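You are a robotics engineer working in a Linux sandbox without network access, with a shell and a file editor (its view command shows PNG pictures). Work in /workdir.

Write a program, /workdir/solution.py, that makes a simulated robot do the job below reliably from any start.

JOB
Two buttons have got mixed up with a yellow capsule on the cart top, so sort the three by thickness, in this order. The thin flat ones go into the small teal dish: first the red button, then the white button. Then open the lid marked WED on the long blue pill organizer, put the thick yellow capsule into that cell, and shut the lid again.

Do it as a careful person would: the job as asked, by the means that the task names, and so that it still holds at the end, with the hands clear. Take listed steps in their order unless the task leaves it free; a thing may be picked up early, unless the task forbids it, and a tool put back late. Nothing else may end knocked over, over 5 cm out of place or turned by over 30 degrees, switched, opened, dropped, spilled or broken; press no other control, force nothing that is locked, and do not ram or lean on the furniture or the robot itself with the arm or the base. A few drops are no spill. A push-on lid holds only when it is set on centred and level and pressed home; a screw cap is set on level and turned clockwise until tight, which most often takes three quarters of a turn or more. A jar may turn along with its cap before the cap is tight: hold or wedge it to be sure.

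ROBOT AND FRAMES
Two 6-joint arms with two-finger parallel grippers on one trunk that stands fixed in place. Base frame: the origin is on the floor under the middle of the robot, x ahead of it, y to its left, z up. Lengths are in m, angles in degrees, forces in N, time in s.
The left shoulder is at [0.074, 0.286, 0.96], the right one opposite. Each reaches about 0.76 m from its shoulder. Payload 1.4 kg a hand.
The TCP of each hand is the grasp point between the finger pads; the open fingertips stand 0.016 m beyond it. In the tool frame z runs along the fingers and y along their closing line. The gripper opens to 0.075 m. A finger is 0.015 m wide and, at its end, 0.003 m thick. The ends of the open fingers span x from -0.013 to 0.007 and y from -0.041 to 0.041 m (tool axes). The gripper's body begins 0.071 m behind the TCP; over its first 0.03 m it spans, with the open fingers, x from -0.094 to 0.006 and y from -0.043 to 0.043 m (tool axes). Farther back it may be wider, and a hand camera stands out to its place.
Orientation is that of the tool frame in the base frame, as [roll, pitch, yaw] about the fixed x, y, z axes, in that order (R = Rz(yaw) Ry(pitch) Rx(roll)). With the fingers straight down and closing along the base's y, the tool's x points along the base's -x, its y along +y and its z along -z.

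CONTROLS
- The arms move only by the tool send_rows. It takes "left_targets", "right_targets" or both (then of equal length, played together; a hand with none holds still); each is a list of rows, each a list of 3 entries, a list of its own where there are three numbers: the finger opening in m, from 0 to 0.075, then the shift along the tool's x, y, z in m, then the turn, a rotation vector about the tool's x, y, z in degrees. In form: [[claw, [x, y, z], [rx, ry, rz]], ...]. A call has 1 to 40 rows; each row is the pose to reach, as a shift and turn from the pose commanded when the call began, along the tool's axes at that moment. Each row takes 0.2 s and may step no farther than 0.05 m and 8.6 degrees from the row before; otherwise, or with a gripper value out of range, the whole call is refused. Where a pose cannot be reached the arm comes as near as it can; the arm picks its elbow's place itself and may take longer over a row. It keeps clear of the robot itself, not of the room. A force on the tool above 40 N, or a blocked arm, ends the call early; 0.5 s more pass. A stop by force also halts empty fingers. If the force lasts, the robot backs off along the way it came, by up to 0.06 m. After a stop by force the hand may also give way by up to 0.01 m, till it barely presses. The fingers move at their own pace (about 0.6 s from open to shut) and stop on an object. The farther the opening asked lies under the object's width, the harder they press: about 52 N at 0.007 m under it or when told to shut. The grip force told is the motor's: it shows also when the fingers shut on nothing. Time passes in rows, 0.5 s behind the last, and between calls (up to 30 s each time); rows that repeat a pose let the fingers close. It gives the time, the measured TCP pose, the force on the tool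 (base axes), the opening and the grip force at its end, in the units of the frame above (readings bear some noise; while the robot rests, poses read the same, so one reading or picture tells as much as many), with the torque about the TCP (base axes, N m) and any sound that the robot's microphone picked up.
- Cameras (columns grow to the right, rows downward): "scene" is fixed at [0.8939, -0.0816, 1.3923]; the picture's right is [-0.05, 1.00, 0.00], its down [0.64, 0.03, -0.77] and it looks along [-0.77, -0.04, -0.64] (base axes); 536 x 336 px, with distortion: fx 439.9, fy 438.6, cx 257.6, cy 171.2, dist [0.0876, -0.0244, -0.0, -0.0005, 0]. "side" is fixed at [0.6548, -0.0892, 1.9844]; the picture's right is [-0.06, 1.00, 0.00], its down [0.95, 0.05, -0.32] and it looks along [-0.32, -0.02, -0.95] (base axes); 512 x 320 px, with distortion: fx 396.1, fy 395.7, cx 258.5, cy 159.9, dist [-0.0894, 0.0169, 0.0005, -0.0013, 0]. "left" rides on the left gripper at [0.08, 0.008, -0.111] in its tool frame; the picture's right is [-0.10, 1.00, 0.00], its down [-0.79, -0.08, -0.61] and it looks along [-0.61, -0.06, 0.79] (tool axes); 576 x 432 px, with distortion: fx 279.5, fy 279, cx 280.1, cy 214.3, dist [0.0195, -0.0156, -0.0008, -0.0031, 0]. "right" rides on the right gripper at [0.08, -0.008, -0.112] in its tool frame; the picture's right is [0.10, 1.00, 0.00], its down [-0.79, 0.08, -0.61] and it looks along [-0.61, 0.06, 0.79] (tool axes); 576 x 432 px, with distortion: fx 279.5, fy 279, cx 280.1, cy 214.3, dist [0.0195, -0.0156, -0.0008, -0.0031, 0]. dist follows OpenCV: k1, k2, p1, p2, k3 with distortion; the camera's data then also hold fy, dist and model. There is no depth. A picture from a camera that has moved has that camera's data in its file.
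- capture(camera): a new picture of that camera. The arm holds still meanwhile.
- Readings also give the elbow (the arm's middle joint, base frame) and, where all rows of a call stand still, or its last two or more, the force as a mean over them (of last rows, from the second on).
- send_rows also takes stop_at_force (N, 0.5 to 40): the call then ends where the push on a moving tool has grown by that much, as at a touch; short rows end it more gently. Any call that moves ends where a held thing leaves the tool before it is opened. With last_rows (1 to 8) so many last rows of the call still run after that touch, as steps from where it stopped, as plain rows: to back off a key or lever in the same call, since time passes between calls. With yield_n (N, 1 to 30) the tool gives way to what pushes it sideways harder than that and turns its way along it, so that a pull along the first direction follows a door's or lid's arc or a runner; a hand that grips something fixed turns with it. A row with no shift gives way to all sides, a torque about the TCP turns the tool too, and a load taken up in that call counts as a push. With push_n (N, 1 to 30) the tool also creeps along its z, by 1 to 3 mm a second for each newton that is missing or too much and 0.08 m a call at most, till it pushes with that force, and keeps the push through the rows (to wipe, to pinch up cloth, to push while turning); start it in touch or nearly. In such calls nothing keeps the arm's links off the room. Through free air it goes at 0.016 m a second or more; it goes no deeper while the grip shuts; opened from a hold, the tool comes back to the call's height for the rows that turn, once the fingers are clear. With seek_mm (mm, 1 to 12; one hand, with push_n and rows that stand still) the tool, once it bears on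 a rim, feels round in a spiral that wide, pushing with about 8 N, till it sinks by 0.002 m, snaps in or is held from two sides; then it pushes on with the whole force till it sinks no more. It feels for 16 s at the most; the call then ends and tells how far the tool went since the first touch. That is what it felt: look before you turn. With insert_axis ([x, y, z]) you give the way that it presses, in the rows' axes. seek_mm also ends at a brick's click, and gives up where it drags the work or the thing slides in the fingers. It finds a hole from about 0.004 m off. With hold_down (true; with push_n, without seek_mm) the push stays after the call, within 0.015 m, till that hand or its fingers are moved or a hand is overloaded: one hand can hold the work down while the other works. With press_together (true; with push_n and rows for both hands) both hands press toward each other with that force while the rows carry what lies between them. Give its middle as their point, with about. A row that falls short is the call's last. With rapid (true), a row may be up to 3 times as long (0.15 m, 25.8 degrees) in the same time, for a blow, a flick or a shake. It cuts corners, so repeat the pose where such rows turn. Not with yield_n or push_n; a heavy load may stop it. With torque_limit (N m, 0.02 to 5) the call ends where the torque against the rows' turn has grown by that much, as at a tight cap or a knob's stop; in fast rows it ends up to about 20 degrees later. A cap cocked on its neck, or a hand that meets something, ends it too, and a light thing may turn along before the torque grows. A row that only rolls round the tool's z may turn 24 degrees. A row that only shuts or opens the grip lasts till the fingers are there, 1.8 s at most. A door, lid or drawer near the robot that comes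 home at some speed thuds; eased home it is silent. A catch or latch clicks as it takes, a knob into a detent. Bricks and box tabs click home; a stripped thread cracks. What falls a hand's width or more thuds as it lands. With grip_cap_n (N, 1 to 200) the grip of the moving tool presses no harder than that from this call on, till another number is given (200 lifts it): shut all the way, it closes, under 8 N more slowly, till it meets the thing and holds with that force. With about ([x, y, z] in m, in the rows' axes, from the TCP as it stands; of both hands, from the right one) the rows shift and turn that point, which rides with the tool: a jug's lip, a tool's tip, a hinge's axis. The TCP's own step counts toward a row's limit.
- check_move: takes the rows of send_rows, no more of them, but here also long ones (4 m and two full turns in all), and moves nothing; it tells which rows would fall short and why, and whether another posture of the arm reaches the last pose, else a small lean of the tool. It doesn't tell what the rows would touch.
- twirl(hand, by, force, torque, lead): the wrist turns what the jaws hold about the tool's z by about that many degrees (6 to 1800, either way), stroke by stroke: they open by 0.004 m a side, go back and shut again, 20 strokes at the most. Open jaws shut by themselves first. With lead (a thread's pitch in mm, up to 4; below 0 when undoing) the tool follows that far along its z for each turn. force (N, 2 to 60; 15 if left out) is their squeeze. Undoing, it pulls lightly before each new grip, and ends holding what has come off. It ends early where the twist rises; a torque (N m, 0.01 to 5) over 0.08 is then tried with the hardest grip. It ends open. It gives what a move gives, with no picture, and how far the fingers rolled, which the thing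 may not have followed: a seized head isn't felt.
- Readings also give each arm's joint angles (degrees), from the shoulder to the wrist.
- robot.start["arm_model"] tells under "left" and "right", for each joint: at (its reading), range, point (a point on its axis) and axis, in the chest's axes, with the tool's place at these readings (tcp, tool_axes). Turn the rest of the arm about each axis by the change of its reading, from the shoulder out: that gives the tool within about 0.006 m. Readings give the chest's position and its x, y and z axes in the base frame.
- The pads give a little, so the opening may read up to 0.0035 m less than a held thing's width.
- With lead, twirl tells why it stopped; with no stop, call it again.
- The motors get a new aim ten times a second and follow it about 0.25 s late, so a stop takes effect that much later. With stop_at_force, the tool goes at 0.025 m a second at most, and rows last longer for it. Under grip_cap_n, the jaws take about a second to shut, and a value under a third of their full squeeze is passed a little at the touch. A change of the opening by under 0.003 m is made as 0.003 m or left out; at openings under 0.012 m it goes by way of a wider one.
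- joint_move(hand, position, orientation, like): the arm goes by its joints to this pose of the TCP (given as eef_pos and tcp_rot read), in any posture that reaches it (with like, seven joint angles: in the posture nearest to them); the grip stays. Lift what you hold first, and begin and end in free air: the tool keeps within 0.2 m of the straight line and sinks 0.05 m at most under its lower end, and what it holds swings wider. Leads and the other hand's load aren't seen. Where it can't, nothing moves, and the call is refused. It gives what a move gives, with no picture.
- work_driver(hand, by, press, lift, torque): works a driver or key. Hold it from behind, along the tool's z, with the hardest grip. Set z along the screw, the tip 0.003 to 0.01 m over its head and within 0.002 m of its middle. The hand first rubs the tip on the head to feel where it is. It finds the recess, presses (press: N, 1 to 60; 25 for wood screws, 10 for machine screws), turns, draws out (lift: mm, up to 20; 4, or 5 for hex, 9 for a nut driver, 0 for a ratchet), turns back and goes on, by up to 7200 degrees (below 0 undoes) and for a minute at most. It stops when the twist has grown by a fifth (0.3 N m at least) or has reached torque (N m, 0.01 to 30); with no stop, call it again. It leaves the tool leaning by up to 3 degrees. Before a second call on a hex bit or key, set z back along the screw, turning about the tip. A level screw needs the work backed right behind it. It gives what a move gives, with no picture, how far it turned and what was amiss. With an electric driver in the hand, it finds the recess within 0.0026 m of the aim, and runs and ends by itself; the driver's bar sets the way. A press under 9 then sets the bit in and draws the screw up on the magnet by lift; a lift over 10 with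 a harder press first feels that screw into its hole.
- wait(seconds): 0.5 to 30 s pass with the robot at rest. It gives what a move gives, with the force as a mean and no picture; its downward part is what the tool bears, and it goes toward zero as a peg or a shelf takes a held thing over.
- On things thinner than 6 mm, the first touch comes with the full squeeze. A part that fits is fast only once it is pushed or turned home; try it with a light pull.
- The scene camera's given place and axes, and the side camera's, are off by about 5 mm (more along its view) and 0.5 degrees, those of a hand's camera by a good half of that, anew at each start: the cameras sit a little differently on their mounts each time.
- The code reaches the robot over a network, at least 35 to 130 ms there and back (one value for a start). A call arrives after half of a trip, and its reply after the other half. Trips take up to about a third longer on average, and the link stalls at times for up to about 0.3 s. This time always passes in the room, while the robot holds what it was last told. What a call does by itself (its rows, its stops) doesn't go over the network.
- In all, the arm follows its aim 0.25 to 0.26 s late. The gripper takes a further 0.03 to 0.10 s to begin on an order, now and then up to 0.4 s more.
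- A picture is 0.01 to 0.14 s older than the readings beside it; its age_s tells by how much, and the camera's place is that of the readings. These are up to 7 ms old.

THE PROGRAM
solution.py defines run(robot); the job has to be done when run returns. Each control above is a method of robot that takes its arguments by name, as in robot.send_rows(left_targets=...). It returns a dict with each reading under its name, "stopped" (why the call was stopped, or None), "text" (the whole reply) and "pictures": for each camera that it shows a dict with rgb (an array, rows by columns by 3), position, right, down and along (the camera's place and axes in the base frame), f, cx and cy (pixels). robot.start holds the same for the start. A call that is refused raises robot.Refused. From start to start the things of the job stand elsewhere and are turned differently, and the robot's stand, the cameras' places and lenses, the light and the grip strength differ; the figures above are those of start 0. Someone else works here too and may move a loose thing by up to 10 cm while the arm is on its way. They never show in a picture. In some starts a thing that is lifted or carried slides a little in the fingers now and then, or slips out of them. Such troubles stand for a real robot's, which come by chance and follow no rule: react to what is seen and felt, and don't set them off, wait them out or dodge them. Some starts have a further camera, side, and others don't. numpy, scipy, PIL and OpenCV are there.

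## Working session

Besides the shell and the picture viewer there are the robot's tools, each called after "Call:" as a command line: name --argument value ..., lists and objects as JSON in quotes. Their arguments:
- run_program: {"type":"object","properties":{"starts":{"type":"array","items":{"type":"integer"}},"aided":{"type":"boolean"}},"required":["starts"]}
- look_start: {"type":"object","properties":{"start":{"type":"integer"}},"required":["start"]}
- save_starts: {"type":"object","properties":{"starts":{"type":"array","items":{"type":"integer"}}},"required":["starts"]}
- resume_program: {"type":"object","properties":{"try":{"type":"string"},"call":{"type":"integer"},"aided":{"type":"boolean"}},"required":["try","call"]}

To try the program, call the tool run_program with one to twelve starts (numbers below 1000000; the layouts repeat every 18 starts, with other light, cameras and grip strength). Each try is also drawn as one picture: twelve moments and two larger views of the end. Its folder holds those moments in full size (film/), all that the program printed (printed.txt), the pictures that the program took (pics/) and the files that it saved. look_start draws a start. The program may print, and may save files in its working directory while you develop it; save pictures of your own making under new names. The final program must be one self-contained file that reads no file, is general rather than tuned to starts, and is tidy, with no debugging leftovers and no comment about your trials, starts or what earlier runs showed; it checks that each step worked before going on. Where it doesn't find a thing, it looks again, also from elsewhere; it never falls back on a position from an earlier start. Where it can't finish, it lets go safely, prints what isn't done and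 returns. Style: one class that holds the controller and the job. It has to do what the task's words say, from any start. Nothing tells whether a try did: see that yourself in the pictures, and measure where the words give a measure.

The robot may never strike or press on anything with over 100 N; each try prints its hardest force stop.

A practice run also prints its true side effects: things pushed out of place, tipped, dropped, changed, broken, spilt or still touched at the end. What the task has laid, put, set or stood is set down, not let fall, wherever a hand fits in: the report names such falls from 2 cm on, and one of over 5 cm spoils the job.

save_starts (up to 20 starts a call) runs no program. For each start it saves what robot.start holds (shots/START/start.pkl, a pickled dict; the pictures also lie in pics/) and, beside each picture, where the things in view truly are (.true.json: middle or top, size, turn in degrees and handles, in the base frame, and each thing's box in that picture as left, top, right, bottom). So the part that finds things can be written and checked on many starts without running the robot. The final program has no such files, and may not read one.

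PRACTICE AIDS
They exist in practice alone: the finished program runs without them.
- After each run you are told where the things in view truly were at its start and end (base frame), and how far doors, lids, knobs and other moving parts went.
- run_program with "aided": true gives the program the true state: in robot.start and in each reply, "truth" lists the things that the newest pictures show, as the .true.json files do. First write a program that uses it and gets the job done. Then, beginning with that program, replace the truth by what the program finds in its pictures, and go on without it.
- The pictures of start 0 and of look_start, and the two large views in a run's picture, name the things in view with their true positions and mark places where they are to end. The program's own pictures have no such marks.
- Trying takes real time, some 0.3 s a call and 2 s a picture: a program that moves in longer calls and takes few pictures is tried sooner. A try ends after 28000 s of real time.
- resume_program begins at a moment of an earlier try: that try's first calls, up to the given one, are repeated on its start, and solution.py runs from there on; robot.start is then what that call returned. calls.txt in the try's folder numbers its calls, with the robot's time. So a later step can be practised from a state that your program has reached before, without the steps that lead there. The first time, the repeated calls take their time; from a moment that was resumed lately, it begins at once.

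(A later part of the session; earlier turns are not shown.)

Call:
run_program --starts '[14,10,16,7,15]' --aided true

```text
start 14: the program ran to its end; ended at 175 s after 76 calls; force stops 0; side effects: none; picture: runs/034_start14/film.png
truly, at the start (base frame, m): coat button middle [0.37, -0.097, 0.802], turned -134.0 degrees; pill dish middle [0.47, -0.213, 0.81], turned 0.0 degrees; coat button middle [0.382, -0.186, 0.802], turned 93.0 degrees; morning pill organizer wednesday lid middle [0.465, -0.023, 0.826], turned to -0.0 degrees (shut 0.0, open 110.0); fish oil capsule middle [0.38, -0.044, 0.805], turned -148.0 degrees; morning pill organizer wednesday cell top [0.47, -0.023, 0.804], turned -90.0 degrees; morning pill organizer saturday lid middle [0.465, -0.13, 0.826], turned to -0.0 degrees (shut 0.0, open 110.0); microwave timer middle [0.383, 0.32, 0.93], turned to 0.0 degrees (shut 0.0, open 200.0); morning pill organizer sunday lid middle [0.465, 0.084, 0.826], turned to -0.0 degrees (shut 0.0, open 110.0); morning pill organizer monday lid middle [0.465, 0.048, 0.826], turned to -0.0 degrees (shut 0.0, open 110.0); morning pill organizer friday lid middle [0.465, -0.095, 0.826], turned to -0.0 degrees (shut 0.0, open 110.0); morning pill organizer tuesday lid middle [0.465, 0.013, 0.826], turned to -0.0 degrees (shut 0.0, open 110.0); morning pill organizer thursday lid middle [0.465, -0.059, 0.826], turned to -0.0 degrees (shut 0.0, open 110.0); morning pill organizer middle [0.47, -0.023, 0.812], turned -90.0 degrees; cart leaf bracket middle [0.339, 0.334, 0.733], turned to 0.0 degrees (shut 0.0, open 90.0)
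truly, at the end (base frame, m): coat button middle [0.37, -0.097, 0.802], turned -134.0 degrees; pill dish middle [0.47, -0.213, 0.81], turned 0.0 degrees; coat button middle [0.382, -0.186, 0.802], turned 93.0 degrees; morning pill organizer wednesday lid middle [0.472, -0.026, 0.826], turned to -0.0 degrees (shut 0.0, open 110.0); fish oil capsule middle [0.4, 0.021, 0.805], turned 179.0 degrees; morning pill organizer wednesday cell top [0.477, -0.026, 0.804], turned -89.0 degrees; morning pill organizer thursday lid middle [0.473, -0.061, 0.826], turned to -0.0 degrees (shut 0.0, open 110.0); morning pill organizer tuesday lid middle [0.472, 0.01, 0.826], turned to -0.0 degrees (shut 0.0, open 110.0); morning pill organizer friday lid middle [0.473, -0.097, 0.826], turned to -0.0 degrees (shut 0.0, open 110.0); morning pill organizer middle [0.477, -0.026, 0.812], turned -89.0 degrees; morning pill organizer monday lid middle [0.472, 0.046, 0.826], turned to -0.0 degrees (shut 0.0, open 110.0); morning pill organizer saturday lid middle [0.473, -0.133, 0.826], turned to -0.0 degrees (shut 0.0, open 110.0); morning pill organizer sunday lid middle [0.471, 0.081, 0.826], turned to -0.0 degrees (shut 0.0, open 110.0); water bottle middle [0.75, -0.233, 0.906], turned 90.0 degrees; microwave cord middle [0.75, 0.164, 0.812]; cart leaf bracket middle [0.339, 0.334, 0.733], turned to 0.0 degrees (shut 0.0, open 90.0)
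truly, parts that move: morning pill organizer wednesday lid turns from 0 (shut) to 110 (open) degrees: -0 at the start, -0 to -0 on the way, -0 at the end; morning pill organizer saturday lid turns from 0 (shut) to 110 (open) degrees: -0 at the start, -0 to -0 on the way, -0 at the end; microwave timer turns from 0 (shut) to 200 (open) degrees: 0 at the start, 0 to 0 on the way, 0 at the end; morning pill organizer sunday lid turns from 0 (shut) to 110 (open) degrees: -0 at the start, -0 to -0 on the way, -0 at the end; morning pill organizer monday lid turns from 0 (shut) to 110 (open) degrees: -0 at the start, -0 to -0 on the way, -0 at the end; morning pill organizer friday lid turns from 0 (shut) to 110 (open) degrees: -0 at the start, -0 to -0 on the way, -0 at the end; morning pill organizer tuesday lid turns from 0 (shut) to 110 (open) degrees: -0 at the start, -0 to -0 on the way, -0 at the end; morning pill organizer thursday lid turns from 0 (shut) to 110 (open) degrees: -0 at the start, -0 to -0 on the way, -0 at the end
KEYS calls 76 cpu 19

start 10: the program ran to its end; ended at 121 s after 48 calls; force stops 0; side effects: none; picture: runs/034_start10/film.png
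truly, at the start (base frame, m): coat button middle [0.492, 0.002, 0.802], turned 95.0 degrees; pill dish middle [0.447, -0.148, 0.81], turned 38.0 degrees; coat button middle [0.367, -0.038, 0.802], turned -37.0 degrees; morning pill organizer wednesday lid middle [0.435, 0.07, 0.826], turned to -0.0 degrees (shut 0.0, open 110.0); fish oil capsule middle [0.384, 0.165, 0.805], turned 162.0 degrees; morning pill organizer wednesday cell top [0.44, 0.07, 0.804], turned -90.0 degrees; morning pill organizer monday lid middle [0.435, 0.141, 0.826], turned to -0.0 degrees (shut 0.0, open 110.0); morning pill organizer tuesday lid middle [0.435, 0.106, 0.826], turned to -0.0 degrees (shut 0.0, open 110.0); morning pill organizer sunday lid middle [0.435, 0.177, 0.826], turned to -0.0 degrees (shut 0.0, open 110.0); morning pill organizer thursday lid middle [0.435, 0.034, 0.826], turned to -0.0 degrees (shut 0.0, open 110.0); microwave power dial middle [0.383, 0.37, 1.04], turned to 180.0 degrees (shut 0.0, open 180.0); morning pill organizer middle [0.44, 0.07, 0.812], turned -90.0 degrees; morning pill organizer friday lid middle [0.435, -0.002, 0.826], turned to -0.0 degrees (shut 0.0, open 110.0); microwave timer middle [0.383, 0.37, 0.93], turned to 0.0 degrees (shut 0.0, open 200.0); morning pill organizer saturday lid middle [0.435, -0.037, 0.826], turned to -0.0 degrees (shut 0.0, open 110.0); cart leaf bracket middle [0.339, 0.384, 0.733], turned to 0.0 degrees (shut 0.0, open 90.0)
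truly, at the end (base frame, m): coat button middle [0.492, 0.002, 0.802], turned 95.0 degrees; pill dish middle [0.447, -0.148, 0.81], turned 38.0 degrees; coat button middle [0.367, -0.038, 0.802], turned -37.0 degrees; morning pill organizer wednesday lid middle [0.44, 0.068, 0.826], turned to -0.0 degrees (shut 0.0, open 110.0); fish oil capsule middle [0.384, 0.165, 0.805], turned 162.0 degrees; morning pill organizer wednesday cell top [0.445, 0.068, 0.804], turned -90.0 degrees; morning pill organizer thursday lid middle [0.44, 0.033, 0.826], turned to -0.0 degrees (shut 0.0, open 110.0); morning pill organizer tuesday lid middle [0.44, 0.104, 0.826], turned to -0.0 degrees (shut 0.0, open 110.0); morning pill organizer friday lid middle [0.44, -0.003, 0.826], turned to -0.0 degrees (shut 0.0, open 110.0); morning pill organizer middle [0.445, 0.068, 0.812], turned -90.0 degrees; morning pill organizer monday lid middle [0.44, 0.14, 0.826], turned to -0.0 degrees (shut 0.0, open 110.0); morning pill organizer saturday lid middle [0.44, -0.039, 0.826], turned to -0.0 degrees (shut 0.0, open 110.0); morning pill organizer sunday lid middle [0.44, 0.176, 0.826], turned to -0.0 degrees (shut 0.0, open 110.0); microwave timer middle [0.383, 0.37, 0.93], turned to 0.0 degrees (shut 0.0, open 200.0); microwave power dial middle [0.383, 0.37, 1.04], turned to 180.0 degrees (shut 0.0, open 180.0); cart leaf bracket middle [0.339, 0.384, 0.733], turned to 0.0 degrees (shut 0.0, open 90.0)
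truly, parts that move: morning pill organizer wednesday lid turns from 0 (shut) to 110 (open) degrees: -0 at the start, -0 to -0 on the way, -0 at the end; morning pill organizer monday lid turns from 0 (shut) to 110 (open) degrees: -0 at the start, -0 to -0 on the way, -0 at the end; morning pill organizer tuesday lid turns from 0 (shut) to 110 (open) degrees: -0 at the start, -0 to -0 on the way, -0 at the end; morning pill organizer sunday lid turns from 0 (shut) to 110 (open) degrees: -0 at the start, -0 to -0 on the way, -0 at the end; morning pill organizer thursday lid turns from 0 (shut) to 110 (open) degrees: -0 at the start, -0 to -0 on the way, -0 at the end; microwave power dial turns from 0 (shut) to 180 (open) degrees: 180 at the start, 180 to 180 on the way, 180 at the end; morning pill organizer friday lid turns from 0 (shut) to 110 (open) degrees: -0 at the start, -0 to -0 on the way, -0 at the end; microwave timer turns from 0 (shut) to 200 (open) degrees: 0 at the start, 0 to 0 on the way, 0 at the end
KEYS calls 48 cpu 13

start 16: the program ran to its end; ended at 135 s after 56 calls; force stops 0; side effects: none; picture: runs/034_start16/film.png
truly, at the start (base frame, m): coat button middle [0.458, 0.04, 0.802], turned -12.0 degrees; pill dish middle [0.533, -0.215, 0.81], turned 16.0 degrees; coat button middle [0.434, -0.13, 0.802], turned -117.0 degrees; morning pill organizer wednesday lid middle [0.515, 0.075, 0.826], turned to -0.0 degrees (shut 0.0, open 110.0); fish oil capsule middle [0.416, 0.123, 0.805], turned 26.0 degrees; morning pill organizer wednesday cell top [0.52, 0.075, 0.804], turned -90.0 degrees; microwave power dial middle [0.433, 0.32, 1.04], turned to 180.0 degrees (shut 0.0, open 180.0); microwave timer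 middle [0.433, 0.32, 0.93], turned to 0.0 degrees (shut 0.0, open 200.0); morning pill organizer monday lid middle [0.515, 0.146, 0.826], turned to -0.0 degrees (shut 0.0, open 110.0); morning pill organizer tuesday lid middle [0.515, 0.111, 0.826], turned to -0.0 degrees (shut 0.0, open 110.0); morning pill organizer sunday lid middle [0.515, 0.182, 0.826], turned to -0.0 degrees (shut 0.0, open 110.0); morning pill organizer thursday lid middle [0.515, 0.039, 0.826], turned to -0.0 degrees (shut 0.0, open 110.0); morning pill organizer middle [0.52, 0.075, 0.812], turned -90.0 degrees; morning pill organizer saturday lid middle [0.515, -0.032, 0.826], turned to -0.0 degrees (shut 0.0, open 110.0); morning pill organizer friday lid middle [0.515, 0.003, 0.826], turned to -0.0 degrees (shut 0.0, open 110.0); cart leaf bracket middle [0.389, 0.334, 0.733], turned to 0.0 degrees (shut 0.0, open 90.0)
truly, at the end (base frame, m): coat button middle [0.458, 0.04, 0.802], turned -12.0 degrees; pill dish middle [0.533, -0.215, 0.81], turned 16.0 degrees; coat button middle [0.434, -0.13, 0.802], turned -117.0 degrees; morning pill organizer wednesday lid middle [0.52, 0.074, 0.826], turned to -0.0 degrees (shut 0.0, open 110.0); fish oil capsule middle [0.416, 0.123, 0.805], turned 26.0 degrees; morning pill organizer wednesday cell top [0.525, 0.074, 0.804], turned -90.0 degrees; morning pill organizer thursday lid middle [0.52, 0.039, 0.826], turned to -0.0 degrees (shut 0.0, open 110.0); morning pill organizer tuesday lid middle [0.52, 0.11, 0.826], turned to -0.0 degrees (shut 0.0, open 110.0); morning pill organizer friday lid middle [0.52, 0.003, 0.826], turned to -0.0 degrees (shut 0.0, open 110.0); morning pill organizer middle [0.525, 0.074, 0.812], turned -90.0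 degrees; morning pill organizer monday lid middle [0.519, 0.146, 0.826], turned to -0.0 degrees (shut 0.0, open 110.0); morning pill organizer saturday lid middle [0.521, -0.033, 0.826], turned to -0.0 degrees (shut 0.0, open 110.0); morning pill organizer sunday lid middle [0.519, 0.181, 0.826], turned to -0.0 degrees (shut 0.0, open 110.0); microwave timer middle [0.433, 0.32, 0.93], turned to 0.0 degrees (shut 0.0, open 200.0); microwave power dial middle [0.433, 0.32, 1.04], turned to 180.0 degrees (shut 0.0, open 180.0); cart leaf bracket middle [0.389, 0.334, 0.733], turned to 0.0 degrees (shut 0.0, open 90.0)
truly, parts that move: morning pill organizer wednesday lid turns from 0 (shut) to 110 (open) degrees: -0 at the start, -0 to -0 on the way, -0 at the end; microwave power dial turns from 0 (shut) to 180 (open) degrees: 180 at the start, 180 to 180 on the way, 180 at the end; microwave timer turns from 0 (shut) to 200 (open) degrees: 0 at the start, 0 to 0 on the way, 0 at the end; morning pill organizer monday lid turns from 0 (shut) to 110 (open) degrees: -0 at the start, -0 to -0 on the way, -0 at the end; morning pill organizer tuesday lid turns from 0 (shut) to 110 (open) degrees: -0 at the start, -0 to -0 on the way, -0 at the end; morning pill organizer sunday lid turns from 0 (shut) to 110 (open) degrees: -0 at the start, -0 to -0 on the way, -0 at the end; morning pill organizer thursday lid turns from 0 (shut) to 110 (open) degrees: -0 at the start, -0 to -0 on the way, -0 at the end; morning pill organizer saturday lid turns from 0 (shut) to 110 (open) degrees: -0 at the start, -0 to -0 on the way, -0 at the end
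KEYS calls 56 cpu 13

start 7: the program ran to its end; ended at 136 s after 57 calls; force stops 0; side effects: none; picture: runs/034_start7/film.png
truly, at the start (base frame, m): coat button middle [0.376, 0.009, 0.802], turned 1.0 degrees; pill dish middle [0.506, -0.164, 0.81], turned 165.0 degrees; coat button middle [0.393, -0.073, 0.802], turned -55.0 degrees; morning pill organizer wednesday lid middle [0.493, 0.07, 0.826], turned to -0.0 degrees (shut 0.0, open 110.0); fish oil capsule middle [0.386, 0.18, 0.805], turned 166.0 degrees; morning pill organizer wednesday cell top [0.498, 0.07, 0.804], turned -90.0 degrees; microwave power dial middle [0.383, 0.37, 1.04], turned to 180.0 degrees (shut 0.0, open 180.0); microwave timer middle [0.383, 0.37, 0.93], turned to 0.0 degrees (shut 0.0, open 200.0); morning pill organizer monday lid middle [0.493, 0.141, 0.826], turned to -0.0 degrees (shut 0.0, open 110.0); morning pill organizer sunday lid middle [0.493, 0.177, 0.826], turned to -0.0 degrees (shut 0.0, open 110.0); morning pill organizer tuesday lid middle [0.493, 0.106, 0.826], turned to -0.0 degrees (shut 0.0, open 110.0); morning pill organizer thursday lid middle [0.493, 0.034, 0.826], turned to -0.0 degrees (shut 0.0, open 110.0); morning pill organizer middle [0.498, 0.07, 0.812], turned -90.0 degrees; morning pill organizer friday lid middle [0.493, -0.002, 0.826], turned to -0.0 degrees (shut 0.0, open 110.0); morning pill organizer saturday lid middle [0.493, -0.037, 0.826], turned to -0.0 degrees (shut 0.0, open 110.0); cart leaf bracket middle [0.339, 0.384, 0.733], turned to 0.0 degrees (shut 0.0, open 90.0)
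truly, at the end (base frame, m): coat button middle [0.376, 0.009, 0.802], turned 1.0 degrees; pill dish middle [0.506, -0.164, 0.81], turned 165.0 degrees; coat button middle [0.393, -0.073, 0.802], turned -55.0 degrees; morning pill organizer wednesday lid middle [0.498, 0.069, 0.826], turned to -0.0 degrees (shut 0.0, open 110.0); fish oil capsule middle [0.386, 0.18, 0.805], turned 166.0 degrees; morning pill organizer wednesday cell top [0.503, 0.069, 0.804], turned -90.0 degrees; morning pill organizer thursday lid middle [0.498, 0.034, 0.826], turned to -0.0 degrees (shut 0.0, open 110.0); morning pill organizer friday lid middle [0.498, -0.002, 0.826], turned to -0.0 degrees (shut 0.0, open 110.0); morning pill organizer tuesday lid middle [0.498, 0.105, 0.826], turned to -0.0 degrees (shut 0.0, open 110.0); morning pill organizer middle [0.503, 0.069, 0.812], turned -90.0 degrees; morning pill organizer saturday lid middle [0.498, -0.038, 0.826], turned to -0.0 degrees (shut 0.0, open 110.0); morning pill organizer monday lid middle [0.498, 0.141, 0.826], turned to -0.0 degrees (shut 0.0, open 110.0); morning pill organizer sunday lid middle [0.497, 0.176, 0.826], turned to -0.0 degrees (shut 0.0, open 110.0); microwave power dial middle [0.383, 0.37, 1.04], turned to 180.0 degrees (shut 0.0, open 180.0); microwave cord middle [0.75, 0.214, 0.812]; cart leaf bracket middle [0.339, 0.384, 0.733], turned to 0.0 degrees (shut 0.0, open 90.0)
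truly, parts that move: morning pill organizer wednesday lid turns from 0 (shut) to 110 (open) degrees: -0 at the start, -0 to -0 on the way, -0 at the end; microwave power dial turns from 0 (shut) to 180 (open) degrees: 180 at the start, 180 to 180 on the way, 180 at the end; microwave timer turns from 0 (shut) to 200 (open) degrees: 0 at the start, 0 to 0 on the way, 0 at the end; morning pill organizer monday lid turns from 0 (shut) to 110 (open) degrees: -0 at the start, -0 to -0 on the way, -0 at the end; morning pill organizer sunday lid turns from 0 (shut) to 110 (open) degrees: -0 at the start, -0 to -0 on the way, -0 at the end; morning pill organizer tuesday lid turns from 0 (shut) to 110 (open) degrees: -0 at the start, -0 to -0 on the way, -0 at the end; morning pill organizer thursday lid turns from 0 (shut) to 110 (open) degrees: -0 at the start, -0 to -0 on the way, -0 at the end; morning pill organizer friday lid turns from 0 (shut) to 110 (open) degrees: -0 at the start, -0 to -0 on the way, -0 at the end
KEYS calls 57 cpu 13

start 15: the program ran to its end; ended at 193 s after 88 calls; force stops 0; side effects: none; picture: runs/034_start15/film.png
truly, at the start (base frame, m): coat button middle [0.416, 0.039, 0.802], turned -47.0 degrees; pill dish middle [0.503, -0.131, 0.81], turned -8.0 degrees; coat button middle [0.413, -0.108, 0.802], turned -169.0 degrees; morning pill organizer wednesday lid middle [0.515, 0.103, 0.826], turned to -0.0 degrees (shut 0.0, open 110.0); fish oil capsule middle [0.456, 0.081, 0.805], turned -164.0 degrees; morning pill organizer wednesday cell top [0.52, 0.103, 0.804], turned -90.0 degrees; microwave power dial middle [0.433, 0.37, 1.04], turned to 180.0 degrees (shut 0.0, open 180.0); microwave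 timer middle [0.433, 0.37, 0.93], turned to 0.0 degrees (shut 0.0, open 200.0); morning pill organizer monday lid middle [0.515, 0.174, 0.826], turned to -0.0 degrees (shut 0.0, open 110.0); morning pill organizer sunday lid middle [0.515, 0.21, 0.826], turned to -0.0 degrees (shut 0.0, open 110.0); morning pill organizer tuesday lid middle [0.515, 0.139, 0.826], turned to -0.0 degrees (shut 0.0, open 110.0); morning pill organizer saturday lid middle [0.515, -0.004, 0.826], turned to -0.0 degrees (shut 0.0, open 110.0); morning pill organizer thursday lid middle [0.515, 0.067, 0.826], turned to -0.0 degrees (shut 0.0, open 110.0); morning pill organizer middle [0.52, 0.103, 0.812], turned -90.0 degrees; morning pill organizer friday lid middle [0.515, 0.031, 0.826], turned to -0.0 degrees (shut 0.0, open 110.0); cart leaf bracket middle [0.389, 0.384, 0.733], turned to 0.0 degrees (shut 0.0, open 90.0)
truly, at the end (base frame, m): coat button middle [0.416, 0.039, 0.802], turned -47.0 degrees; pill dish middle [0.503, -0.131, 0.81], turned -8.0 degrees; coat button middle [0.413, -0.108, 0.802], turned -169.0 degrees; morning pill organizer wednesday lid middle [0.519, 0.103, 0.826], turned to -0.0 degrees (shut 0.0, open 110.0); fish oil capsule middle [0.455, 0.038, 0.805], turned -177.0 degrees; morning pill organizer wednesday cell top [0.524, 0.103, 0.804], turned -89.0 degrees; morning pill organizer thursday lid middle [0.52, 0.067, 0.826], turned to -0.0 degrees (shut 0.0, open 110.0); morning pill organizer friday lid middle [0.521, 0.031, 0.826], turned to -0.0 degrees (shut 0.0, open 110.0); morning pill organizer tuesday lid middle [0.519, 0.138, 0.826], turned to -0.0 degrees (shut 0.0, open 110.0); morning pill organizer middle [0.524, 0.103, 0.812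], turned -89.0 degrees; morning pill organizer saturday lid middle [0.521, -0.005, 0.826], turned to -0.0 degrees (shut 0.0, open 110.0); morning pill organizer monday lid middle [0.518, 0.174, 0.826], turned to -0.0 degrees (shut 0.0, open 110.0); morning pill organizer sunday lid middle [0.518, 0.21, 0.826], turned to -0.0 degrees (shut 0.0, open 110.0); lid middle [0.8, -0.107, 1.01], turned 90.0 degrees; water bottle middle [0.8, -0.107, 0.906], turned 90.0 degrees; cart leaf bracket middle [0.389, 0.384, 0.733], turned to 0.0 degrees (shut 0.0, open 90.0)
truly, parts that move: morning pill organizer wednesday lid turns from 0 (shut) to 110 (open) degrees: -0 at the start, -0 to -0 on the way, -0 at the end; microwave power dial turns from 0 (shut) to 180 (open) degrees: 180 at the start, 180 to 180 on the way, 180 at the end; microwave timer turns from 0 (shut) to 200 (open) degrees: 0 at the start, 0 to 0 on the way, 0 at the end; morning pill organizer monday lid turns from 0 (shut) to 110 (open) degrees: -0 at the start, -0 to -0 on the way, -0 at the end; morning pill organizer sunday lid turns from 0 (shut) to 110 (open) degrees: -0 at the start, -0 to -0 on the way, -0 at the end; morning pill organizer tuesday lid turns from 0 (shut) to 110 (open) degrees: -0 at the start, -0 to -0 on the way, -0 at the end; morning pill organizer saturday lid turns from 0 (shut) to 110 (open) degrees: -0 at the start, -0 to -0 on the way, -0 at the end; morning pill organizer thursday lid turns from 0 (shut) to 110 (open) degrees: -0 at the start, -0 to -0 on the way, -0 at the end
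KEYS calls 88 cpu 18
```

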